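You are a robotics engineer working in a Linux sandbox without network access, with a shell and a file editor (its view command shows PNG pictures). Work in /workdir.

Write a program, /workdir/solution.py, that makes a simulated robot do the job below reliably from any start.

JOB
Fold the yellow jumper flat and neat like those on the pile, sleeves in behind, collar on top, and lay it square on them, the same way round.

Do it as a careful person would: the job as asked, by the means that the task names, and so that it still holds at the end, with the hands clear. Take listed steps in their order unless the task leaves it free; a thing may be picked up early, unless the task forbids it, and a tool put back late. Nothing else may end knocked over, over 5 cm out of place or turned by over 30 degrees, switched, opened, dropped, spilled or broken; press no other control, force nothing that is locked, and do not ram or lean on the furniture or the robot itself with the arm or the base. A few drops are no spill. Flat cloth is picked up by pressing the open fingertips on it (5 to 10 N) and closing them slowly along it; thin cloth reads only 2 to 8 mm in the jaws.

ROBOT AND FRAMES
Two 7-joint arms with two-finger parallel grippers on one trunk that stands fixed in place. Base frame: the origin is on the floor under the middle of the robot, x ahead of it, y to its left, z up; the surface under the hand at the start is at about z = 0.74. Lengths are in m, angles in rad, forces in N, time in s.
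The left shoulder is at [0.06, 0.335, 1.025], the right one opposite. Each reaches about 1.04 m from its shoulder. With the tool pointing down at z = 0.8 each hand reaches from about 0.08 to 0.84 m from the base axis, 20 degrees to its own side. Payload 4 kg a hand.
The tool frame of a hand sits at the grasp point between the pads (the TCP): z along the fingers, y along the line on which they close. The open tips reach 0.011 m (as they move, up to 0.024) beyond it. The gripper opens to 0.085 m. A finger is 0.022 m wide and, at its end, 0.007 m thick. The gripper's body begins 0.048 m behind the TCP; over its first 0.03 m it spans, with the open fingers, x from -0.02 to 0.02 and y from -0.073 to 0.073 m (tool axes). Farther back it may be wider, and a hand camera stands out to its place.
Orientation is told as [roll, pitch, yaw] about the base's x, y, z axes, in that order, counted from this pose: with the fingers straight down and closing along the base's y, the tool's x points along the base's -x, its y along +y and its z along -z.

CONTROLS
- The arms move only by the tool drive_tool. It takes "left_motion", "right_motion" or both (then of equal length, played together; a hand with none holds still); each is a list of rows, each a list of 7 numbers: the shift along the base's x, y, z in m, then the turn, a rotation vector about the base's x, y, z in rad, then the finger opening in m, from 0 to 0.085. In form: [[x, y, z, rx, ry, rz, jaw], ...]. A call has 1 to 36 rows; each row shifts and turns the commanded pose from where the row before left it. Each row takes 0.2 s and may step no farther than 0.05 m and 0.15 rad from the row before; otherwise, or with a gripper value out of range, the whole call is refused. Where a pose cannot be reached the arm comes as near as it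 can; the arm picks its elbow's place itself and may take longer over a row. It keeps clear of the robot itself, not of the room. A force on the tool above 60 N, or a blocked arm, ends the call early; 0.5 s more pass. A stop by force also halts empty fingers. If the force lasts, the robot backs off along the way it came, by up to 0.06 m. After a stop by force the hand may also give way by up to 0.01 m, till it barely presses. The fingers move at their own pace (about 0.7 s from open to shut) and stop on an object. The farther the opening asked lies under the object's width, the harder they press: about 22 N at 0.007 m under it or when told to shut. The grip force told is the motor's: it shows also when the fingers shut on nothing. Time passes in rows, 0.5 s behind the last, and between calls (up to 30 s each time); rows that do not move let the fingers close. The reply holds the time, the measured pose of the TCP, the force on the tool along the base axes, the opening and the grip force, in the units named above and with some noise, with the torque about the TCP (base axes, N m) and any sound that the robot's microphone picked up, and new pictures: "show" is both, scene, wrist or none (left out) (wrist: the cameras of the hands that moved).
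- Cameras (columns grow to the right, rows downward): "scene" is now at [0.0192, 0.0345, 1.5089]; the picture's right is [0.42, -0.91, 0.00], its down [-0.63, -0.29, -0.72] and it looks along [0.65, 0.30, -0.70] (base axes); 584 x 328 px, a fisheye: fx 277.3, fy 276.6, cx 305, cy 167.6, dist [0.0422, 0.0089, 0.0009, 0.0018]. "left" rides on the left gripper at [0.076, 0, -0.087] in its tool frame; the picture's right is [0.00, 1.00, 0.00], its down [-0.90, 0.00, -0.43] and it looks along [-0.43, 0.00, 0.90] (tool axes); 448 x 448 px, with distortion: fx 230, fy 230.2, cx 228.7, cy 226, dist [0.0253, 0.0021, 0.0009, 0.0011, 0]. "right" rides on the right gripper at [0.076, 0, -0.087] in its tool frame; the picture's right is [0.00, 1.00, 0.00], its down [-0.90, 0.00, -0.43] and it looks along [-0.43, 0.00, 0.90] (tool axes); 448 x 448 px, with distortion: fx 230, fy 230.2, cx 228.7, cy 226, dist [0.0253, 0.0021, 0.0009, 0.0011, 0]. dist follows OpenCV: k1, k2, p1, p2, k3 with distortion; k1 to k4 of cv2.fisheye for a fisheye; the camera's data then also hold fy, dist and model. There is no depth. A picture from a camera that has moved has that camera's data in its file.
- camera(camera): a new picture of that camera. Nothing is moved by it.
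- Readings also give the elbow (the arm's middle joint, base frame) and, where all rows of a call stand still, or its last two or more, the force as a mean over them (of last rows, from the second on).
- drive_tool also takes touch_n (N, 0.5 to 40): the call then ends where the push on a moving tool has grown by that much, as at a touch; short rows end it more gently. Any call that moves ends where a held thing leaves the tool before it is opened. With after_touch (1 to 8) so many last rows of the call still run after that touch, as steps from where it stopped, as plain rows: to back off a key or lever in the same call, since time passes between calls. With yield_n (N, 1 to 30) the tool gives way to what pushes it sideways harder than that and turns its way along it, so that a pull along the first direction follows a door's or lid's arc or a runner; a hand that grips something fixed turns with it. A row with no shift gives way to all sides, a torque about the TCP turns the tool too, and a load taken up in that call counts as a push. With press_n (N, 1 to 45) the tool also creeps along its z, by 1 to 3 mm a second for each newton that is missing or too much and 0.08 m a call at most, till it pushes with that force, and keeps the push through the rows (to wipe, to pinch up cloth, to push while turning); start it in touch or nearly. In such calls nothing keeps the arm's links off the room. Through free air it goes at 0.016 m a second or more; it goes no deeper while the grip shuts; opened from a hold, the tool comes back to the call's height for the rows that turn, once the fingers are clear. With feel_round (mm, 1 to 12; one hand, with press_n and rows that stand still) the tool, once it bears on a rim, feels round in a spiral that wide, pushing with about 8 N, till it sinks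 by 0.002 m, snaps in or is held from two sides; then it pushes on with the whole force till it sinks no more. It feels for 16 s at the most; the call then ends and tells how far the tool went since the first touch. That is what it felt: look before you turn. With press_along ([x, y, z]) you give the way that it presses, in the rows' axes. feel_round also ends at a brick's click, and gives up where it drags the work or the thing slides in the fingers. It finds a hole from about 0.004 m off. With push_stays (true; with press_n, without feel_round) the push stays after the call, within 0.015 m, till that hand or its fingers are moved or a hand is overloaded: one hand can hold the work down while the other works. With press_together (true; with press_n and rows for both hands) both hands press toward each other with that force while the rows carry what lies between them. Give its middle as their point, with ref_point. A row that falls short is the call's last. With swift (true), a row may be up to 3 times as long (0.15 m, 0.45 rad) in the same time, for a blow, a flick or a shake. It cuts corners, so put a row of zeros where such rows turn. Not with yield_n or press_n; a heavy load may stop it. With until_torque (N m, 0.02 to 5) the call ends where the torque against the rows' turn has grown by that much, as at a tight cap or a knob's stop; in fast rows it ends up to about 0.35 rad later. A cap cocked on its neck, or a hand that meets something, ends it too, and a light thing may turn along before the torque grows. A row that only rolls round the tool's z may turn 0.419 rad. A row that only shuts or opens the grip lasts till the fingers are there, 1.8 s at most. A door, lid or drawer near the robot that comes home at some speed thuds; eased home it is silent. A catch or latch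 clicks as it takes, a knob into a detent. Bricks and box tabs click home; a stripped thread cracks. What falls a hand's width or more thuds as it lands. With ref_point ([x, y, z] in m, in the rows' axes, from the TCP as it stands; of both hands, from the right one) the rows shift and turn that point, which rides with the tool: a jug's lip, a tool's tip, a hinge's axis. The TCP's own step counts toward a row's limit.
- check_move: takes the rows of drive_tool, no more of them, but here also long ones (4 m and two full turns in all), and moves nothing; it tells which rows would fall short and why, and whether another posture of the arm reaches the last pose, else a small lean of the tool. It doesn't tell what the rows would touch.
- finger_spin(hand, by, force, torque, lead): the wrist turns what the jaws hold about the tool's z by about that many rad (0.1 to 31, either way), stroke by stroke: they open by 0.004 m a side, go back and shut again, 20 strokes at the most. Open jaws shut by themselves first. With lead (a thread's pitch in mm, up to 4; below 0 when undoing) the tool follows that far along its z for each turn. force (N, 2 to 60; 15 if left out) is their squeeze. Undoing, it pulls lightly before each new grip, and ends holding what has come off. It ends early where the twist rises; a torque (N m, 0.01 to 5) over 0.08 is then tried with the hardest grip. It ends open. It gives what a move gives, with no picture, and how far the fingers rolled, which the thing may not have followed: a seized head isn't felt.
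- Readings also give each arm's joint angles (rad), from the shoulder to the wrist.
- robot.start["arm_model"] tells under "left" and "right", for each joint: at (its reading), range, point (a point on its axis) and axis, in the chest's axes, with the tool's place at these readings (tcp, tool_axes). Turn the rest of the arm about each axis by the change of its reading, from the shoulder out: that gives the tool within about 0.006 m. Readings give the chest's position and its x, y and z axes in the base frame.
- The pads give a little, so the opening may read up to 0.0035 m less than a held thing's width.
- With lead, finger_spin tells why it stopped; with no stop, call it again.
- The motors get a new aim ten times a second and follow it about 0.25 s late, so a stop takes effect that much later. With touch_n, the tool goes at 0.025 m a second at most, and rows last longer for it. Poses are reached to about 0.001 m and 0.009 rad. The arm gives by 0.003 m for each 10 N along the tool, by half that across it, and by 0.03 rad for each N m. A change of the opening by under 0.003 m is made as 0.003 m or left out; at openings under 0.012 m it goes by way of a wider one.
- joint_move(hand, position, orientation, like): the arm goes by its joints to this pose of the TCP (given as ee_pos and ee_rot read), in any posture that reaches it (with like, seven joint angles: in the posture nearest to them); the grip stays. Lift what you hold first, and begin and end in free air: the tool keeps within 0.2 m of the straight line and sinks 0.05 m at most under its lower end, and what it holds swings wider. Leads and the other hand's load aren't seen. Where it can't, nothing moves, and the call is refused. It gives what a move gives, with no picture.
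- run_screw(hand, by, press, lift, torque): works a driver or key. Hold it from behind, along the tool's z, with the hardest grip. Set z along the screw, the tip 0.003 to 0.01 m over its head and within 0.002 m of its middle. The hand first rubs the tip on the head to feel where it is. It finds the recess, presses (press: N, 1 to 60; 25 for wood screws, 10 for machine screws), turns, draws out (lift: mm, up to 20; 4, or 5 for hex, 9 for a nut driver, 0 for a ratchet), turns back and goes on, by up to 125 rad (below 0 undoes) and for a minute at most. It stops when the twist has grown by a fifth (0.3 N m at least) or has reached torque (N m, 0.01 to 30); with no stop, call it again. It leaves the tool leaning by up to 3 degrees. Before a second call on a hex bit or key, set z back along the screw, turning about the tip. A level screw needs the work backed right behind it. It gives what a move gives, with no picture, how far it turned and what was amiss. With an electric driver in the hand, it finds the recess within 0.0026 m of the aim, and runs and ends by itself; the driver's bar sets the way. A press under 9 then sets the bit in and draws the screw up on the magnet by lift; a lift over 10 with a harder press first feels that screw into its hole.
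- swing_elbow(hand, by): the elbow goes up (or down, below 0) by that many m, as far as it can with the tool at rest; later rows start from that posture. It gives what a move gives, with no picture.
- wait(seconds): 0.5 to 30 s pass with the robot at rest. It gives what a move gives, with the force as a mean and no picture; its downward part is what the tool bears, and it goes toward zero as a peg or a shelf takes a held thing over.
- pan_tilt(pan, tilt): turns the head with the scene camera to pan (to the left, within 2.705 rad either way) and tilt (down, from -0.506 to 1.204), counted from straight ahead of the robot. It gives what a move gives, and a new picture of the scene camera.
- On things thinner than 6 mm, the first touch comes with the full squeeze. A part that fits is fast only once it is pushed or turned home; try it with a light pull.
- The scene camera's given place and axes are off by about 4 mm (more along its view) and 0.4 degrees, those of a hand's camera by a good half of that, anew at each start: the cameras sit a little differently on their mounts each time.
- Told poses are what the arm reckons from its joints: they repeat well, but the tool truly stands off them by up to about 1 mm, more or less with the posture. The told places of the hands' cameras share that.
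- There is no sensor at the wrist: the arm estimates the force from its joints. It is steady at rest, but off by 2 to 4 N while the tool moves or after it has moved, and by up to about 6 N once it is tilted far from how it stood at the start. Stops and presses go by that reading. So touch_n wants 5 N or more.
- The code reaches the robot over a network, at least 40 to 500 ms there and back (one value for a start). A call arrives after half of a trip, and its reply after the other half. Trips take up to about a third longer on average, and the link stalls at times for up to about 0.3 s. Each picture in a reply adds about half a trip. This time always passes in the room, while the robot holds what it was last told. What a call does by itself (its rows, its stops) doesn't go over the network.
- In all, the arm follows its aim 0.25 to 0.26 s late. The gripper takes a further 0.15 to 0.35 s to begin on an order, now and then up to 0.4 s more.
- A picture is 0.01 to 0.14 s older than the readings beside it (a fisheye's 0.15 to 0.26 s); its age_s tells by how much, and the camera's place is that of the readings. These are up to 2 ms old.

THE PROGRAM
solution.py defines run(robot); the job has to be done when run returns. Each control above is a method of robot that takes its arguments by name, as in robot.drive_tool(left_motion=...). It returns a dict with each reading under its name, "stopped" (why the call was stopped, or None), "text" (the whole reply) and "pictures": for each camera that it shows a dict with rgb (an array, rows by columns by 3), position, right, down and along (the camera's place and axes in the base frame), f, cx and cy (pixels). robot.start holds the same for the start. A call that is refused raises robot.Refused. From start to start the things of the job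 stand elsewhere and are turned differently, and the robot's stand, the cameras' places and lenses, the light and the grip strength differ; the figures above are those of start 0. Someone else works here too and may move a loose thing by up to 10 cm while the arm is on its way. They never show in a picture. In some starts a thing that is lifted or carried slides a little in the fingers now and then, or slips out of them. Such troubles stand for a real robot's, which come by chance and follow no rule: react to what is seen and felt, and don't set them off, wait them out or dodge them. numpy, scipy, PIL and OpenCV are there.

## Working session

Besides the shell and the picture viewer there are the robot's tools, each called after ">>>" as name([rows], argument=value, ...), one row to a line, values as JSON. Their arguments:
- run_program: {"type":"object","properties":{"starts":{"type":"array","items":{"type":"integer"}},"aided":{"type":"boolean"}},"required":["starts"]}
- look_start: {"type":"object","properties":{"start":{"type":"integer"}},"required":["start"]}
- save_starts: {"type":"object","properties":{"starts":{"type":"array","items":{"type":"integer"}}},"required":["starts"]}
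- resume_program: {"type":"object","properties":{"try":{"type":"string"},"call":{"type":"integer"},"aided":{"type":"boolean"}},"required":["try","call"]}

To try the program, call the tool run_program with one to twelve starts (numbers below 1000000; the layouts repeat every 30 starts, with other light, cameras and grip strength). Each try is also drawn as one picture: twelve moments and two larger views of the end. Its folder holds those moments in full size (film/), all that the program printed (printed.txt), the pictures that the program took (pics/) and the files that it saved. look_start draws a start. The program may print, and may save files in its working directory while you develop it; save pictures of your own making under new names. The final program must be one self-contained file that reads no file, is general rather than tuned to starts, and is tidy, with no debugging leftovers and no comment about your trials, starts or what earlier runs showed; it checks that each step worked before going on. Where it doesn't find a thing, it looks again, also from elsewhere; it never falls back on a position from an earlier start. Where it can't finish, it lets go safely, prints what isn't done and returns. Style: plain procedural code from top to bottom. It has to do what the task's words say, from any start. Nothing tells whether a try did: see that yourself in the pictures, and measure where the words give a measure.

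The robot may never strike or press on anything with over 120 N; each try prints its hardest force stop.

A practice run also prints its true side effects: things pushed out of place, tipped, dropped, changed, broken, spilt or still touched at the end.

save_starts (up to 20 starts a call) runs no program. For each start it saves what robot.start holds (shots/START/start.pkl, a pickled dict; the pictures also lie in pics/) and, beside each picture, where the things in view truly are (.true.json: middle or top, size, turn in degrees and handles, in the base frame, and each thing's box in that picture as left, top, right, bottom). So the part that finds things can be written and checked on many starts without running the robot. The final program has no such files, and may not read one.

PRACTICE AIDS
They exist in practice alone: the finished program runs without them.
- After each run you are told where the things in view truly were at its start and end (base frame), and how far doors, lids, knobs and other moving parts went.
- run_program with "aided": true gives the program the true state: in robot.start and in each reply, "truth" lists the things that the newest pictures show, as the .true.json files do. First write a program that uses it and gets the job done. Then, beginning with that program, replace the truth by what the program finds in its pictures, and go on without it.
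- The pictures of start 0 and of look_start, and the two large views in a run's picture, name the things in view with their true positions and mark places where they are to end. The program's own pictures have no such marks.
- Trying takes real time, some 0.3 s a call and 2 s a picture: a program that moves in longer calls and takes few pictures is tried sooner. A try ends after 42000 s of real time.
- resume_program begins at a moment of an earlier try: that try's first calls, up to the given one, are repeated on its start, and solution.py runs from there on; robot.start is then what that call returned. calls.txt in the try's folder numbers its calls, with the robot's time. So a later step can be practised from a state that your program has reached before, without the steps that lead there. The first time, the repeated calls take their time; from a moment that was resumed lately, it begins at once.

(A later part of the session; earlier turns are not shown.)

```bash
cd /workdir/dev; wc -l src/*.py; cat src/0_dev.py src/1_base.py
```

```text
   33 src/0_dev.py
  282 src/1_base.py
  439 src/2_vision.py
  591 src/3_steps.py
    1 src/4_var.py
 1346 total
import time, json, sys, traceback  #DEV
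np.set_printoptions(precision=3, suppress=True)  #DEV
DEV = SimpleNamespace(t0=time.time(), n=0, V={})  #DEV
def log(*a): print(*[round(x, 4) if isinstance(x, float) else x for x in a], file=open('log.txt', 'a'))  #DEV
def caller(): return next((f.name for f in traceback.extract_stack()[::-1] if f.name not in ('caller', 'move', 'note', 'keep', 'carry', 'rise', 'scene_picture', 'picture_from_above', 'snap') and f.name[0] != '<'), '')  #DEV
def keep(p, label):  #DEV
    DEV.n += 1; name = '%03d_%s_%s' % (DEV.n, caller(), label); log('  pic', name)  #DEV
    cv2.imwrite(name + '.png', np.ascontiguousarray(p['rgb'][..., ::-1]))  #DEV
    json.dump({k: (v.tolist() if hasattr(v, 'tolist') else v) for k, v in p.items() if k != 'rgb'}, open(name + '.json', 'w'))  #DEV
def note(r, hands):  #DEV
    log('%s t=%.1f real=%.0f %s' % (caller(), r['time_s'], time.time() - DEV.t0, r['stopped'] or ''), *['| %s %s err %.3f F%s gap %.1f/%.0f j%s' % (h[0], np.array(r[h + '_ee_pos']), np.linalg.norm(job.position[h] - r[h + '_ee_pos']), np.round(r[h + '_force']).astype(int).tolist(), 1000 * r[h + '_finger_gap'], r[h + '_finger_force'], np.round(r[h + '_joint angles'], 1).tolist()) for h in hands], *[l for l in r['text'].split('\n') if 'short' in l or 'sound' in l or 'thud' in l])  #DEV
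    for c, p in r.get('pictures', {}).items(): keep(p, c)  #DEV
def draw(cloth):  #DEV
    np.savez_compressed('%03d_cloth' % DEV.n, mask=cloth.mask, chart=cloth.chart.astype(np.int8), white=cloth.white)  #DEV
def snap(label): keep(job.robot.camera(camera='scene')['pictures']['scene'], label)  #DEV
KEYS = {0: [0.539, 0.083, 16.0], 1: [0.511, -0.242, 3.0], 2: [0.63, -0.343, -9.0], 3: [0.515, 0.145, 13.0], 4: [0.536, -0.083, -1.0], 5: [0.604, 0.484, 160.0], 6: [0.471, -0.343, -23.0], 7: [0.595, -0.391, 13.0], 8: [0.576, -0.051, 29.0], 9: [0.374, 0.22, -3.0], 10: [0.593, -0.241, 27.0], 11: [0.449, -0.005, -1.0], 12: [0.465, -0.298, 6.0], 13: [0.451, 0.055, -7.0], 14: [0.74, 0.49, 185.0], 15: [0.571, 0.061, 18.0], 16: [0.505, -0.405, 4.0], 17: [0.691, 0.31, 176.0], 18: [0.476, -0.271, 3.0], 19: [0.496, -0.381, -3.0], 20: [0.487, 0.026, 35.0], 21: [0.439, -0.401, -3.0], 22: [0.385, -0.313, 8.0], 23: [0.572, -0.099, -2.0], 24: [0.662, -0.326, 32.0], 25: [0.536, -0.477, 31.0], 26: [0.575, -0.008, -17.0], 27: [0.516, -0.028, 4.0], 28: [0.464, -0.235, -5.0], 29: [0.553, -0.028, 20.0]}  #DEV
def variant():  #DEV
    k = min(KEYS, key=lambda k: np.linalg.norm(job.pile[0] - KEYS[k][:2]) + 0.1 * abs(wrap(heading(job.pile[1]) - np.radians(KEYS[k][2]))))  #DEV
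    return dict(VARIANTS.get(k, {}), layout=k)  #DEV
def heights():  #DEV
    for t in job.reply.get("truth") or []:  #DEV
        if t["name"] == "yellow jumper": log("HEIGHT top %.3f centre %.3f" % (t["top_z"] - TABLE, t["centre"][2] - TABLE))  #DEV
def pat(packet, force):  #DEV
    for u in (-0.025, 0.025):  #DEV
        p = spot(packet.frame, u, 0.028 - packet.length / 2); hand = min(HANDS, key=lambda h: distance(h, packet.frame[0]))  #DEV
        grip = plan_grip(hand, p, left_of(packet.frame[1]), 0.075, False, 0.0, floor=0.008)  #DEV
        press_on({hand: grip}, force, hover({hand: grip})); move({hand: [(None, None, None)] * 4}, show="wrist")  #DEV
        move({hand: [(job.position[hand] + [0, 0, up], None, None) for up in (0.02, 0.08)]})  #DEV
def side_views():  #DEV
    picture_from_above(job.pile[0], 0.3); heights(); log("truth", job.reply.get("truth")); park()  #DEV
    hand = max(HANDS, key=lambda h: distance(h, job.pile[0])); yaw = azimuth(hand, job.pile[0]); p = job.pile[0] - 0.17 * toward(yaw)  #DEV
    move({hand: [pose(hand, p, 0.3, yaw, 1.0 * toward(yaw)), pose(hand, p, 0.09, yaw, 1.15 * toward(yaw)), (None, None, None)]}, show="wrist")  #DEV
    park()  #DEV
"""Fold the yellow jumper and lay it square on the pile.

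The jumper is hung from its cuffs, laid down doubled and opened out face down.
Then its sleeves and sides are folded onto its back, its top half is folded
over, and the packet is carried to the pile.  Every step is checked in a picture.

A frame is a pair (origin, axis) in the table's plane; in it, v runs along the
axis and u to the left of it.  Lengths are in m, angles in rad.
"""
from types import SimpleNamespace

import cv2
import numpy as np
from scipy import ndimage, optimize
from scipy.spatial.transform import Rotation

# The robot
HANDS = ("left", "right")
OTHER = {"left": "right", "right": "left"}
SIGN = {"left": 1, "right": -1}
SHOULDER = {"left": np.array([0.06, 0.335, 1.025]), "right": np.array([0.06, -0.335, 1.025])}
UPPER_ARM, FOREARM, HAND_LENGTH = 0.42, 0.314, 0.3095
CAMERA_MOUNT = np.array([0.076, 0.0, -0.087])
WIDE_OPEN = 0.085
UPRIGHT = np.zeros(2)
PRESS, GIVE = 8.0, 0.00045  # the push for a pinch, and how far the hand gives for each newton
TABLE = 0.7405
TRAVEL = TABLE + 0.14
LIFT_DIP = 0.17  # how far the hands lean apart to take up the folded jumper
HAND_ROOM = 0.045  # the free table that a pinch needs beside the cloth

# The jumper when it lies flat, with v from the collar to the hem
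LENGTH, HEM_HALF, CHEST_HALF = 0.365, 0.125, 0.145
SHOULDER_POINT, ARMHOLE = (0.128, 0.04), (0.134, 0.11)
CUFF, SLEEVE = (0.315, 0.28), 0.265
# A folded jumper: half its side, and how far its band lies from its middle
FOLDED_HALF, BAND_OFFSET = 0.085, 0.016
PILE_HEIGHT = 0.051
PILE_TOP = TABLE + PILE_HEIGHT

# Maps of the table, seen from above
CELL = 0.002
CORNER = np.array([0.1, -0.9])
GRID = CORNER + CELL * np.moveaxis(np.mgrid[:525, :1050], 0, -1)
CLOTH, UNSEEN, BARE = 1, 0, -1

job = SimpleNamespace()


class Setback(Exception):
    """A step did not come out as it should."""


# ---------------------------------------------------------------- geometry

def unit(vector):
    return np.asarray(vector, float) / (np.linalg.norm(vector) + 1e-12)


def toward(angle):
    return np.array([np.cos(angle), np.sin(angle)])


def heading(vector):
    return np.arctan2(vector[1], vector[0])


def left_of(vector):
    return np.array([-vector[1], vector[0]])


def wrap(angle):
    return (angle + np.pi) % (2 * np.pi) - np.pi


def at(point, z):
    return np.array([point[0], point[1], z])


def turned(vector, angle):
    return np.cos(angle) * vector + np.sin(angle) * left_of(vector)


def angle_between(first, second):
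    return wrap(heading(second) - heading(first))


def spot(frame, u, v):
    """The point or points of the table at (u, v) in a frame."""
    origin, axis = frame
    return origin + np.multiply.outer(u, left_of(axis)) + np.multiply.outer(v, axis)


def local(frame, points):
    """The coordinates (u, v) of points in a frame."""
    origin, axis = frame
    return (points - origin) @ left_of(axis), (points - origin) @ axis


def lookup(chart, points, order=0):
    cells = np.moveaxis((points - CORNER) / CELL, -1, 0)
    return ndimage.map_coordinates(chart, cells, order=order, mode="nearest")


def morph(mask, operation, radius):
    size = 2 * int(round(radius / CELL)) + 1
    disc = cv2.getStructuringElement(cv2.MORPH_ELLIPSE, (size, size))
    return cv2.morphologyEx(mask.astype(np.uint8), operation, disc) > 0


def patches(mask, least_area):
    """The connected parts of a mask, the largest first."""
    labels, _ = ndimage.label(mask)
    areas = np.bincount(labels.ravel())[1:] * CELL ** 2
    return [labels == i + 1 for i in np.argsort(-areas) if areas[i] >= least_area]


# ---------------------------------------------------------------- moving the arms

def azimuth(hand, point):
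    return heading(point[:2] - SHOULDER[hand][:2])


def distance(hand, points):
    return np.linalg.norm(points[..., :2] - SHOULDER[hand][:2], axis=-1)


def tool_turn(yaw, tilt=UPRIGHT):
    """The tool with its camera toward yaw, and its fingers tipped by a level vector of some rad."""
    return Rotation.from_rotvec([tilt[1], -tilt[0], 0.0]) * Rotation.from_euler("z", np.pi + yaw)


def shortfall(hand, position, tilt):
    """Zero where the arm, elbow up, reaches the pose; else by how much it misses."""
    lean = np.linalg.norm(tilt, axis=-1, keepdims=True)
    fingers = np.concatenate([np.sinc(lean / np.pi) * tilt, -np.cos(lean)], -1)
    wrist = position - HAND_LENGTH * fingers - SHOULDER[hand]
    span = np.linalg.norm(wrist, axis=-1)
    bend = np.arccos(np.clip((span ** 2 + FOREARM ** 2 - UPPER_ARM ** 2) / (2 * span * FOREARM), -1, 1))
    rise, swing = np.arcsin(wrist[..., 2] / span) - bend, np.arctan2(wrist[..., 1], wrist[..., 0])
    forearm = np.stack([np.cos(rise) * np.cos(swing), np.cos(rise) * np.sin(swing), np.sin(rise)], -1)
    pitch = np.arccos(np.clip((forearm * fingers).sum(-1), -1, 1))
    return np.maximum(span - 0.715, 0) + np.maximum(0.28 - span, 0) + 0.1 * np.maximum(pitch - 1.8, 0)


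def attitude(hand, position, yaw, tilt=UPRIGHT):
    """The tool turn that reaches a position with a tilt as near as may be to the one wanted."""
    change = np.moveaxis(np.mgrid[-60:61, -60:61], 0, -1).reshape(-1, 2) * 0.03
    tilts = tilt + change
    cost = 200 * shortfall(hand, position, tilts) + np.linalg.norm(change, axis=1)
    cost[np.linalg.norm(tilts, axis=1) > np.interp(position[2], [TABLE + 0.05, TRAVEL], [1.05, 1.7])] = np.inf
    return tool_turn(yaw, tilts[np.argmin(cost)])


def level_attitude(hand, position, yaw, tilt=UPRIGHT):
    """The same, for a pinch: to reach, the tool only tips about its closing line, and the yaw gives way."""
    leans, swings = np.mgrid[-35:36, -30:31].reshape(2, -1) * 0.03
    ahead, along = toward(yaw + swings).T, left_of(toward(yaw + swings)).T
    tilts = leans[:, None] * ahead + (tilt @ left_of(toward(yaw))) * along
    best = np.argmin(200 * shortfall(hand, position, tilts) + abs(leans - tilt @ toward(yaw)) + 1.5 * abs(swings))
    return tool_turn(yaw + swings[best], tilts[best])


def yaw_of(turn):
    """Where the hand's camera would point if the tool were set upright."""
    x, y, z, w = turn.as_quat()
    return wrap(2 * np.arctan2(z, w) - np.pi)


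def tilt_of(turn):
    fingers = turn.apply([0, 0, -1])
    return unit(fingers[:2]) * np.arctan2(np.linalg.norm(fingers[:2]), -fingers[2])


def nearest_yaw(yaw, wanted):
    """Of the two yaws that close the fingers along one line, the one nearer to wanted."""
    return wanted + wrap(2 * (yaw - wanted)) / 2


def finger_reach(opening):
    """How far the fingertips reach beyond the TCP."""
    return np.interp(opening, [0, 0.03, 0.045, 0.06, WIDE_OPEN], [0.0242, 0.0238, 0.022, 0.019, 0.011])


def finger_drop(turn, opening):
    """How far the lowest corner of the fingertips lies under the TCP."""
    return abs(turn.as_matrix()[2]) @ [0.011, opening / 2 + 0.007, finger_reach(opening)]


def take_readings(reply, hands=HANDS):
    """Keep a reply, and go on from the measured pose of the given hands."""
    job.reply = reply
    for hand in hands:
        job.position[hand] = np.array(reply[hand + "_ee_pos"])
        job.turn[hand] = Rotation.from_euler("xyz", reply[hand + "_ee_rot"])


def move(ways, step=0.048, **options):
    """Drive hands together through waypoints (position, turn, opening); None keeps a value."""
    rows, empty = {hand: [] for hand in ways}, all(job.opening[hand] > 0 for hand in ways)
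    for points in zip(*ways.values()):
        legs, count = {}, 1
        for hand, (position, turn, opening) in zip(ways, points):
            position = job.position[hand] if position is None else position
            turn = job.turn[hand] if turn is None else turn
            opening = job.opening[hand] if opening is None else opening
            legs[hand] = np.r_[position - job.position[hand], (turn * job.turn[hand].inv()).as_rotvec()]
            job.position[hand], job.turn[hand], job.opening[hand] = position, turn, opening
            needed = max(np.linalg.norm(legs[hand][:3]) / step, np.linalg.norm(legs[hand][3:]) / 0.145)
            count = max(count, int(np.ceil(needed)))
        for hand in ways:
            rows[hand] += [(legs[hand] / count).round(7).tolist() + [float(job.opening[hand])]] * count
    show = options.pop("show", "none")
    total = len(rows[hand])
    for first in range(0, total, 36):
        motions = {hand + "_motion": rows[hand][first:first + 36] for hand in ways}
        reply = job.robot.drive_tool(show=show if first + 36 >= total else "none", **motions, **options)
        note(reply, ways)  #DEV
        if reply["stopped"]:
            ends = {hand: [(job.position[hand], job.turn[hand], job.opening[hand])] for hand in ways}
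            take_readings(reply, ways)
            # Open fingers that come off a push feel as if they had lost something.
            if empty and "left the tool" in reply["stopped"]:
                return move(ends, step, show=show)
            job.opening.update({hand: rows[hand][first][-1] for hand in ways})
            raise Setback("a move was stopped: %s" % reply["stopped"])
    miss = {hand: np.linalg.norm(job.position[hand] - reply[hand + "_ee_pos"]) for hand in ways}
    # Near the table the arm gives under the push, so there the commanded pose is kept.
    take_readings(reply, [hand for hand in ways if job.position[hand][2] > TRAVEL - 0.01 or miss[hand] > 0.015])
    if max(miss.values()) > 0.04:
        raise Setback("a hand did not get where it was sent")
    return reply


def pose(hand, point, height, yaw, tilt=UPRIGHT, opening=None):
    """A waypoint at a height over a point of the table."""
    position = at(point, TABLE + height)
    return position, attitude(hand, position, yaw, tilt), opening


def rise(hands):
    """Take low hands straight up to where they can travel."""
    low = [hand for hand in hands if job.position[hand][2] < TRAVEL - 0.01]
    if low:
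        move({hand: [(at(job.position[hand], TRAVEL), None, None)] for hand in low})


def parking(hand):
    """The waypoint at which a hand waits beside the work, out of the cameras' way."""
    point = np.array([0.33, SIGN[hand] * np.clip(SIGN[hand] * job.middle[1] + 0.55, 0.5, 0.95)])
    return pose(hand, point, 0.32, azimuth(hand, point), opening=WIDE_OPEN)


def park():
    """Let both hands wait beside the work, in their plain posture."""
    rise(HANDS)
    ways = {hand: [parking(hand)] for hand in HANDS}

    def away(hand):
        return np.linalg.norm(job.position[hand] - ways[hand][0][0]) > 0.03

    try:
        if any(map(away, HANDS)):
            move(ways)
    except Setback as setback:
        print(setback)
    for hand in HANDS:
        joints = job.reply[hand + "_joint angles"]
        if away(hand) or max(abs(joints[2]), abs(joints[4]), abs(joints[6])) > 1.2 or joints[5] < 0:
            set_posture(hand, *ways[hand][0][:2])


def set_posture(hand, position, turn):
    plain = [-SIGN[hand] * azimuth(hand, position), 0.5, 0.0, 1.3, 0.0, 1.3, 0.0]
    try:
        take_readings(job.robot.joint_move(hand=hand, position=position.tolist(), like=plain,
                                           orientation=turn.as_euler("xyz").tolist()), [hand])
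        note(job.reply, [hand])  #DEV
    except job.robot.Refused as refusal:
        print("the %s arm keeps its posture: %s" % (hand, refusal))
```

```bash
cd /workdir/dev; cat src/2_vision.py
```

```text
# ---------------------------------------------------------------- seeing

def project(picture, points):
    """The pixels at which points of the base frame appear."""
    points = points - picture["position"]
    x, y, z = (points @ np.asarray(picture[axis]) for axis in ("right", "down", "along"))
    k = picture["dist"]
    if picture["model"] == "fisheye":
        radius = np.hypot(x, y) + 1e-12
        angle = np.arctan2(radius, z)
        scale = angle * np.polyval([k[3], k[2], k[1], k[0], 1], angle ** 2) / radius
        a, b, outside = x * scale, y * scale, angle > 1.3
    else:
        x, y = x / np.maximum(z, 1e-3), y / np.maximum(z, 1e-3)
        square = x * x + y * y
        scale = np.polyval([k[4], k[1], k[0], 1], square)
        a = x * scale + 2 * k[2] * x * y + k[3] * (square + 2 * x * x)
        b = y * scale + k[2] * (square + 2 * y * y) + 2 * k[3] * x * y
        outside = (square > 4) | (z < 1e-3)
    pixels = np.stack([a * picture["f"] + picture["cx"], b * picture["fy"] + picture["cy"]], -1)
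    return np.where(outside[..., None], -1e4, pixels).astype(np.float32)


def colours(picture, points, z, without_pile=False):
    """The colours seen at a grid of points at height z; black where the picture shows none."""
    rgb = cv2.GaussianBlur(np.ascontiguousarray(picture["rgb"]), (3, 3), 0.7)
    if without_pile:
        corners = spot(job.pile, np.array([1, 1, -1, -1]) * 0.115, np.array([1, -1, -1, 1]) * 0.115)
        box = [at(corner, level) for corner in corners for level in (TABLE, PILE_TOP)]
        edges = np.linspace(box, np.roll(box, 2, 0), 8).reshape(-1, 3)
        pixels = project(picture, edges)
        pixels = pixels[pixels[:, 0] > -1e3].astype(np.int32)
        if len(pixels) > 2:
            cv2.fillConvexPoly(rgb, cv2.convexHull(pixels), (0, 0, 0))
    pixels = project(picture, np.concatenate([points, np.broadcast_to(z, points.shape[:-1])[..., None]], -1))
    return cv2.remap(rgb, pixels, None, cv2.INTER_LINEAR).astype(np.float32) + 3


def sort_colours(rgb):
    """CLOTH for yellow, BARE for the table's green, UNSEEN for all else."""
    red, green, blue = np.moveaxis(rgb, -1, 0)
    yellow = (red > 1.06 * green) & (red < 1.9 * green) & (green > 1.45 * blue) & (red > 35)
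    table = (green > 1.09 * red) & (green > 0.97 * blue) & (green > 35)
    return yellow.astype(np.int8) - table


def knitwear(rgb):
    """Masks of all yellow knitwear in a view from above, and of the white pattern in it."""
    labels = sort_colours(rgb)
    yellow = morph(labels == CLOTH, cv2.MORPH_OPEN, CELL) & job.table
    knit = morph(yellow, cv2.MORPH_CLOSE, 0.02) & (labels != BARE)
    if not yellow.any():
        return knit, knit
    red, _, blue = np.median(rgb[yellow], 0)
    return knit, knit & (rgb[..., 2] > blue + 0.22 * red) & (rgb[..., 0] > 0.9 * red)


def find_table(pictures):
    """Map the table's top, and the part of it on which nothing but knitwear lies."""
    top, yellow = np.zeros((2,) + GRID.shape[:2], bool)
    for picture in pictures:
        rgb = colours(picture, GRID, TABLE)
        labels, green = sort_colours(rgb), rgb[..., 1]
        bright = (labels == BARE) & (green > 0.55 * np.percentile(green[labels == BARE], 80))
        for patch in patches(morph(bright, cv2.MORPH_OPEN, 0.02), 0.15)[:1]:
            top |= patch
        yellow |= labels == CLOTH
    if not top.any():
        return False
    hull = np.zeros(top.shape, np.uint8)
    cv2.fillConvexPoly(hull, cv2.convexHull(cv2.findNonZero(top.astype(np.uint8))), 1)
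    job.table = hull > 0
    job.free = morph(top | yellow & job.table, cv2.MORPH_CLOSE, 0.03) & job.table
    return True


def find_piles(picture):
    """The middles of the patches of knitwear that could be the pile, the likeliest first."""
    knit, white = knitwear(colours(picture, GRID, PILE_TOP))
    found = []
    for patch in patches(morph(knit, cv2.MORPH_OPEN, 0.03), 0.015):
        found.append(((white & patch).sum() / patch.sum(), GRID[patch].mean(0)))
    return [middle for share, middle in sorted(found, key=lambda item: -item[0])]


def find_cloth(pictures, z=TABLE + 0.004):
    """Map the loose jumper from pictures, the most exact one first."""
    rgb = colours(pictures[0], GRID, z, True)
    knit, white = knitwear(rgb)
    labels = np.where(knit, CLOTH, np.minimum(sort_colours(rgb), UNSEEN))
    for picture in pictures[1:]:
        unseen = morph(labels == UNSEEN, cv2.MORPH_OPEN, 0.008)
        labels = np.where(unseen, sort_colours(colours(picture, GRID, z, True)), labels)
    near = patches(morph((labels == CLOTH) & job.table, cv2.MORPH_DILATE, 0.01), 0.012)
    if not near:
        return None
    mask = morph(near[0] & (labels == CLOTH), cv2.MORPH_CLOSE, 0.003)
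    chart = np.where(mask, CLOTH, np.where(job.table & (labels == UNSEEN), UNSEEN, BARE))
    return SimpleNamespace(mask=mask, points=GRID[mask], white=white & mask, picture=pictures[0], z=z,
                           chart=chart,  #DEV
                           soft=cv2.GaussianBlur(chart.astype(np.float32), (0, 0), 0.004 / CELL))


def picture_from_above(point, height):
    """Look down on a point with the camera of the nearer hand."""
    hand = min(HANDS, key=lambda h: distance(h, point))
    yaw = azimuth(hand, point)
    for lean in np.arange(0.2, 1.2, 0.05):
        turn = tool_turn(yaw, lean * toward(yaw))
        sight = toward(yaw) * np.tan(lean - 0.2) * height
        position = at(point - sight, TABLE + height) - turn.apply(CAMERA_MOUNT * [-1, 1, -1])
        if shortfall(hand, position, lean * toward(yaw)) == 0:
            break
    return move({hand: [(position, turn, WIDE_OPEN), (None, None, None)]}, show="wrist")["pictures"][hand]


def scene_picture(point=None):
    """A picture from the head, which is first turned to a point if one is given."""
    if point is not None:
        tilt = np.clip(np.arctan2(0.77, np.linalg.norm(point)), 0.6, 1.1)
        job.robot.pan_tilt(pan=float(heading(point)), tilt=float(tilt))
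    picture = job.robot.camera(camera="scene")["pictures"]["scene"]
    keep(picture, "scene")  #DEV
    return picture


def find_band(picture, z, point):
    """The frame of the straight white band near a point (its axis runs across it), and the knitwear around it."""
    knit, white = knitwear(colours(picture, GRID, z))
    white &= np.linalg.norm(GRID - point, axis=-1) < 0.17
    for patch in patches(morph(white, cv2.MORPH_CLOSE, 0.012), 0.003):
        points = GRID[ndimage.binary_fill_holes(patch)]
        spreads, axes = np.linalg.eigh(np.cov(points.T))
        width, length = np.sqrt(12 * spreads)
        if 0.13 < length < 0.215 and 0.035 < width < 0.085:
            around = max(patches(knit, 0), key=lambda part: (part & patch).sum())
            return (points.mean(0), axes[:, 0]), GRID[around]
    return None, None


def measure_pile(point):
    """Measure the pile's place and direction from above.  Returns whether it showed."""
    band, knit = find_band(picture_from_above(point, 0.38), PILE_TOP, point)
    park()
    if band is None:
        return False
    u, v = local(band, knit)
    # More of the pile lies on the collar's side of the band.
    axis = band[1] * np.sign(v[(abs(u) < 0.1) & (abs(v) < 0.125)].mean())
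    job.pile = (band[0] + BAND_OFFSET * axis, axis)
    u, v = local(job.pile, GRID)
    free = job.free & (np.maximum(abs(u), abs(v)) > FOLDED_HALF + 0.018)
    job.room = CELL * (ndimage.distance_transform_edt(free) - ndimage.distance_transform_edt(~free))
    log("pile", job.pile)  #DEV
    return True


def follow_pile(scene):
    """Measure the pile again if a scene picture shows that it has been moved."""
    band, _ = find_band(scene, PILE_TOP, job.pile[0])
    top = spot(job.pile, *np.mgrid[-0.08:0.08:20j, -0.08:0.08:20j])
    shifted = band is not None and np.linalg.norm(band[0] - spot(job.pile, 0, -BAND_OFFSET)) > 0.025
    if shifted or (sort_colours(colours(scene, top, PILE_TOP)) == BARE).mean() > 0.15:
        any(measure_pile(point) for point in find_piles(scene) if np.linalg.norm(point - job.pile[0]) < 0.16)


def survey():
    """Find the table and the pile, looking about until both show."""
    for hand in HANDS:
        set_posture(hand, np.array([0.42, 0.5 * SIGN[hand], 1.08]), tool_turn(0.0))
    park()
    pictures = [job.robot.start["pictures"]["scene"]]
    for pan in (0.0, 0.6, -0.6):
        pictures.append(scene_picture(0.55 * toward(heading(job.middle) + pan)))
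        if find_table(pictures) and any(measure_pile(point) for point in find_piles(pictures[-1])):
            return
    raise Setback("the table or the pile was not found")


def look(height=0.5, z=TABLE + 0.004):
    """Map the jumper as it lies, and follow the pile if that has been moved."""
    for pan in (0.0, 0.6, -0.6):
        park()
        scene = scene_picture(np.linalg.norm(job.middle) * toward(heading(job.middle) + pan))
        follow_pile(scene)
        cloth = find_cloth([scene], z)
        if cloth is None:
            continue
        job.middle = (cloth.points.min(0) + cloth.points.max(0)) / 2
        picture = picture_from_above(job.middle, height)
        heights()  #DEV
        park()
        cloth = find_cloth([picture, scene], z)
        if cloth is not None:
            draw(cloth)  #DEV
            return cloth
    raise Setback("the jumper was not found")


def edge_along(cloth, start, direction, most=0.4):
    """How far the cloth goes from a point inside it."""
    steps = np.arange(0, most, 0.001)
    outside = lookup(cloth.soft, start + np.outer(steps, direction), 1) < 0.01
    return steps[np.argmax(outside)] if outside.any() else most


def end_of(cloth, tip):
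    """The frame of a narrow end of cloth near a point: the middle of its edge, and the way out."""
    for _ in range(2):
        gap = np.linalg.norm(cloth.points - tip, axis=1)
        front, back = cloth.points[gap < 0.04], cloth.points[(gap > 0.04) & (gap < 0.075)]
        axis = unit(front.mean(0) - back.mean(0))
        u, v = local((tip, axis), front)
        tip = spot((tip, axis), u[v > v.max() - 0.025].mean(), np.percentile(v, 96))
    return tip, axis


def find_tip(cloth):
    """The end of cloth that sticks out farthest from the bulk."""
    bulk = morph(morph(cloth.mask, cv2.MORPH_CLOSE, 0.012), cv2.MORPH_OPEN, 0.045)
    if bulk.any():
        gap = ndimage.distance_transform_edt(~bulk)[cloth.mask]
    else:
        gap = np.linalg.norm(cloth.points - cloth.points.mean(0), axis=1)
    return end_of(cloth, cloth.points[np.argmax(gap)])


def find_hem(cloth):
    """The frame of the hem (its middle, and the way out of the jumper), if it lies open."""
    across, down = np.linspace(-0.11, 0.11, 16), np.linspace(-0.055, -0.012, 8)
    inner = [(u, -0.009) for u in across] + [(s * (HEM_HALF - 0.011), v) for s in (1, -1) for v in down]
    outer = [(u, 0.009) for u in across] + [(s * (HEM_HALF + 0.011), v) for s in (1, -1) for v in down]
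    u, v = np.array(inner + outer).T
    weights = np.repeat([CLOTH, BARE], len(inner)) / len(u)

    def fit(origins, angle):
        points = origins[:, None] + spot((np.zeros(2), toward(angle)), u, v)
        return lookup(cloth.soft, points, 1) @ weights

    rim = GRID[rim_of(cloth)]
    angles = np.arange(0, 2 * np.pi, 0.09)
    scores = np.array([fit(rim, angle) for angle in angles])
    i, j = np.unravel_index(np.argmax(scores), scores.shape)
    guess = np.r_[rim[j], angles[i]]
    best = optimize.minimize(lambda p: -fit(p[None, :2], p[2])[0], guess, method="Nelder-Mead",
                             options={"initial_simplex": np.vstack([guess, guess + np.diag([0.005, 0.005, 0.04])])})
    log("hem", best.x, "score", -best.fun)  #DEV
    return (best.x[:2], toward(best.x[2])) if -best.fun > 0.62 else None


def find_body(cloth, hem):
    """The frame of the body (the collar's top, and the way to the hem) and its length."""
    levels = np.linspace(-0.16, -0.05, 12)
    sides = np.array([[edge_along(cloth, spot(hem, 0, v), s * left_of(hem[1])) for s in (1, -1)] for v in levels])
    plain = abs(sides.sum(1) - 2 * HEM_HALF - 0.01) < 0.025
    axis, middle = hem[1], spot(hem, 0, -0.1)
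    if plain.sum() >= 6:
        slope, offset = np.polyfit(levels[plain] + 0.1, (sides[plain, 0] - sides[plain, 1]) / 2, 1)
        axis, middle = toward(heading(axis) + slope / 2), spot(hem, offset, -0.1)
    ends = [[edge_along(cloth, spot((middle, axis), u, 0), s * axis) for u in np.linspace(-0.045, 0.045, 7)]
            for s in (-1, 1)]
    above, below = np.median(ends, 1)
    return (middle - above * axis, axis), above + below


def find_cuff(cloth, body, side):
    """The frame of the cuff on one side of the body, if its sleeve lies out."""
    u, v = local(body, cloth.points)
    beside = side * u > CHEST_HALF + 0.012
    gap = np.hypot(side * u - ARMHOLE[0], v - ARMHOLE[1]) * beside
    return end_of(cloth, cloth.points[np.argmax(gap)]) if gap.max() > 0.09 else None


def rim_of(cloth):
    return cloth.mask & ~morph(cloth.mask, cv2.MORPH_ERODE, CELL)


def follow_body(body, outline, cloth, reach):
    """The body's frame in a new map, from the parts of an earlier outline (u, v) that have kept their shape."""
    u, v = (values[abs(outline[0]) < CHEST_HALF + 0.01] for values in outline)
    weights = np.where((abs(u) < 0.06) & (v < 0.03), 4.0, 1.0)  # the collar counts most
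    closeness = np.exp(-(CELL * ndimage.distance_transform_edt(~rim_of(cloth)) / 0.005) ** 2)

    def frame_of(change):
        axis = turned(body[1], change[2] / 0.15)
        return spot(body, change[0], LENGTH / 2 + change[1]) - LENGTH / 2 * axis, axis

    def misfit(change):
        fit = np.average(lookup(closeness, spot(frame_of(change), u, v), 1), weights=weights)
        return 0.064 * np.linalg.norm(change) / reach - fit

    change = optimize.brute(misfit, [(-reach, reach)] * 3, Ns=int(4 + reach / 0.0032), finish=None)
    change = optimize.fmin(misfit, change, initial_simplex=change + np.eye(4, 3) * 0.002, disp=False)
    log("body", *frame_of(change), "moved", change, -misfit(change))  #DEV
    return frame_of(change), -misfit(change)


def measure_packet(cloth, axis):
    """The frame of the folded jumper's middle, its length, and the (u, v) and angle of its band."""
    slopes = np.gradient(cv2.GaussianBlur(cloth.mask.astype(np.float32), (0, 0), 0.006 / CELL))
    normals = slopes[0] + 1j * slopes[1]
    squareness = (abs(normals) * np.exp(4j * (np.angle(normals) - heading(axis)))).sum()
    frame = (cloth.points.mean(0), turned(axis, np.angle(squareness) / 4))
    low, high = np.percentile(local(frame, cloth.points), [0.5, 99.5], axis=1)
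    frame, size = (spot(frame, *(low + high) / 2), frame[1]), high - low + CELL
    band, _ = find_band(cloth.picture, cloth.z, frame[0])
    fill = len(cloth.points) * CELL ** 2 / size.prod()
    log("packet", frame, size, "fill", fill, band and (np.array(local(frame, band[0])), angle_between(frame[1], band[1])))  #DEV
    if band is None or abs(size - 2 * FOLDED_HALF).max() > 0.033 or fill < 0.83 or abs(band[1] @ frame[1]) < 0.97:
        raise Setback("the packet is not neat")
    slant = wrap(2 * angle_between(frame[1], band[1])) / 2
    return SimpleNamespace(frame=frame, length=size[1], band=np.array(local(frame, band[0])), slant=slant)


def shift_seen(picture, cloth, point):
    """How far the cloth around a point lies from where it was mapped."""
    window = point + CELL * np.moveaxis(np.mgrid[-25:26, -25:26], 0, -1)
    labels = sort_colours(colours(picture, window, cloth.z, True)).astype(np.float32)
    mapped = lookup(cloth.soft, point + CELL * np.moveaxis(np.mgrid[-37:38, -37:38], 0, -1), 1)
    shifts = -CELL * np.moveaxis(np.mgrid[-12:13, -12:13], 0, -1)
    agreement = cv2.matchTemplate(mapped, labels, cv2.TM_CCORR) / max(abs(labels).sum(), 1)
    best = np.unravel_index(np.argmax(agreement - 2 * np.linalg.norm(shifts, axis=-1)), agreement.shape)
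    log("shift", shifts[best], "agreement", agreement[best])  #DEV
    if agreement[best] < 0.5 or (labels == CLOTH).sum() < 30:
        raise Setback("the jumper is not where it was seen")
    return shifts[best]


# ---------------------------------------------------------------- choosing places

def arm_gap(left, right):
    """How far each hand keeps from the other arm, seen from above; zero if the arms cross."""
    gaps = []
    for hand, own, other in (("left", left, right), ("right", right, left)):
        arm = (own - SHOULDER[hand][:2]) / distance(hand, own)[..., None]
        offset = other - own
        beyond = (arm * offset).sum(-1)
        beside = SIGN[hand] * (arm[..., 1] * offset[..., 0] - arm[..., 0] * offset[..., 1])
        gaps.append(np.hypot(np.maximum(beyond, 0), np.maximum(beside, 0)))
    return np.minimum(*gaps)


def strain(hand, points):
    """Grows steeply as points near the end of the arm's reach or the robot's trunk."""
    reach = distance(hand, points)
    return (np.maximum(reach - 0.6, 0) / 0.3) ** 3 + (np.maximum(reach - 0.93, 0) / 0.02) ** 2 \
        + (np.maximum(0.3 - reach, 0) / 0.05) ** 2


def footprint(outline):
    """Points (u, v) all over a shape that is given by its half width at several v."""
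    halves, levels = np.array(outline).T
    return [(share * np.interp(v, levels, halves), v)
            for v in np.r_[levels, np.linspace(levels[0], levels[-1], 9)[1:-1]] for share in (-1, -0.5, 0, 0.5, 1)]


def room_for(frames, covered):
    """How far the covered points keep from the pile, other things and the table's edge."""
    return np.min([lookup(job.room, spot(frames, u, v)) for u, v in covered], 0)


def body_footprint(first):
    """The flat body with its collar at v = first, and the room that the fingers need at its sides."""
    return footprint([(SHOULDER_POINT[0], first), (CHEST_HALF + HAND_ROOM, first + ARMHOLE[1]),
                      (HEM_HALF + HAND_ROOM, first + LENGTH)])


def nearer_strain(frames, touched):
    """The strain of going to some points (u, v), each with the hand that reaches it better."""
    return sum(np.minimum(*(strain(hand, spot(frames, u, v)) for hand in HANDS)) for u, v in touched)


def choose_place(covered, holds, wanted_axis, touched=(), dragged_from=()):
    """The frame of the place where a piece of work lies free and is easiest to reach.

    holds lists the pairs of points (u, v) that the left and the right hand go to, with None for
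    a hand that stays away.  Either hand may go to the touched points.
    """
    origins = GRID[::6, ::6][job.table[::6, ::6]]
    route = 0.3 * np.linalg.norm(origins - job.middle, axis=1)
    for start in dragged_from:
        room = np.min([lookup(job.room, start + share * (origins - start)) for share in np.linspace(0.1, 1, 10)], 0)
        route += (np.maximum(min(0.07, lookup(job.room, start[None])[0]) - room, 0) / 0.02) ** 2
    options = []
    for angle in np.arange(0, 2 * np.pi, np.pi / 24):
        frames = (origins, toward(angle))
        room = room_for(frames, covered)
        cost = (np.maximum(0.045 - room, 0) / 0.03) ** 2 + (np.maximum(0.01 - room, 0) / 0.01) ** 2
        cost += route + 0.6 * (1 - frames[1] @ wanted_axis) + nearer_strain(frames, touched)
        for pair in holds:
            points = {hand: spot(frames, *uv) for hand, uv in zip(HANDS, pair) if uv}
            cost += sum(strain(hand, point) for hand, point in points.items())
            if len(points) == 2:
                cost += (np.maximum(0.13 - arm_gap(*points.values()), 0) / 0.03) ** 2
        options.append((cost.min(), (origins[np.argmin(cost)], frames[1])))
    log("place", min(options, key=lambda option: option[0]))  #DEV
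    return min(options, key=lambda option: option[0])[1]


def place_for_trail(taker):
    """From the spot where the lowest end comes down, toward the hand that holds the jumper."""
    holds = [((0, 0.0), None), (None, (0, 0.02)), (None, (0, -0.03)), ((0, 0.02), (0, 0.34))]
    return choose_place(footprint([(0.05, -0.05), (0.07, 0.1), (0.1, 0.33)]), [pair[::SIGN[taker]] for pair in holds],
                        np.array([0, -SIGN[taker]]), dragged_from=(job.middle, job.position[OTHER[taker]][:2]))


def place_for_folding(side):
    """The frame in which the jumper is laid down; opening it out draws its collar to v = 0.07."""
    covered = body_footprint(0.07) + footprint([(HEM_HALF, -0.05), (HEM_HALF, 0.07)])
    root = np.add(ARMHOLE, (0, 0.05))
    for u, v in footprint([(0.05, 0), (0.025, 0.24)]):
        covered += [spot((root, unit(CUFF - root)), u, v) * [sign, 1] for sign in (1, -1)]
    holds = [((side * u, v), (-side * u, v)) for u, v in (CUFF, (0.32, -0.08))]
    return choose_place(covered, holds, job.pile[1], touched=[(0, -0.02), (0, 0.42), (0.11, 0.38), (-0.11, 0.38)])


def better_place(frame, covered, trouble, turns=(0,)):
    """The frame to which cloth should be slid to be less trouble; None if it lies well enough."""
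    shifts = 0.015 * np.mgrid[-40:41, -40:41].reshape(2, -1).T
    margin = min(0.025, room_for((frame[0][None], frame[1]), covered)[0])
    options = []
    for turn in turns:
        frames = (frame[0] + shifts, turned(frame[1], turn))
        room = np.min([room_for((frame[0] + share * shifts, turned(frame[1], share * turn)), covered)
                       for share in np.linspace(0.1, 1, 10)], 0)
        cost = trouble(frames) + 0.4 * np.linalg.norm(shifts, axis=1) + 0.1 * abs(turn) + 50 * np.maximum(margin - room, 0)
        options.append((cost.min(), (frames[0][np.argmin(cost)], frames[1])))
    cost, goal = min(options, key=lambda option: option[0])
    staying = trouble((frame[0][None], frame[1]))[0]
    log("better", frame, goal, staying, cost)  #DEV
    return goal if cost < staying - 0.15 else None


def sides_at_pile():
    """For each hand, the side of the pile on which it works."""
    side = max((1, -1), key=lambda s: arm_gap(spot(job.pile, s * 0.065, 0), spot(job.pile, -s * 0.065, 0)))
    return {hand: side * SIGN[hand] for hand in HANDS}
```

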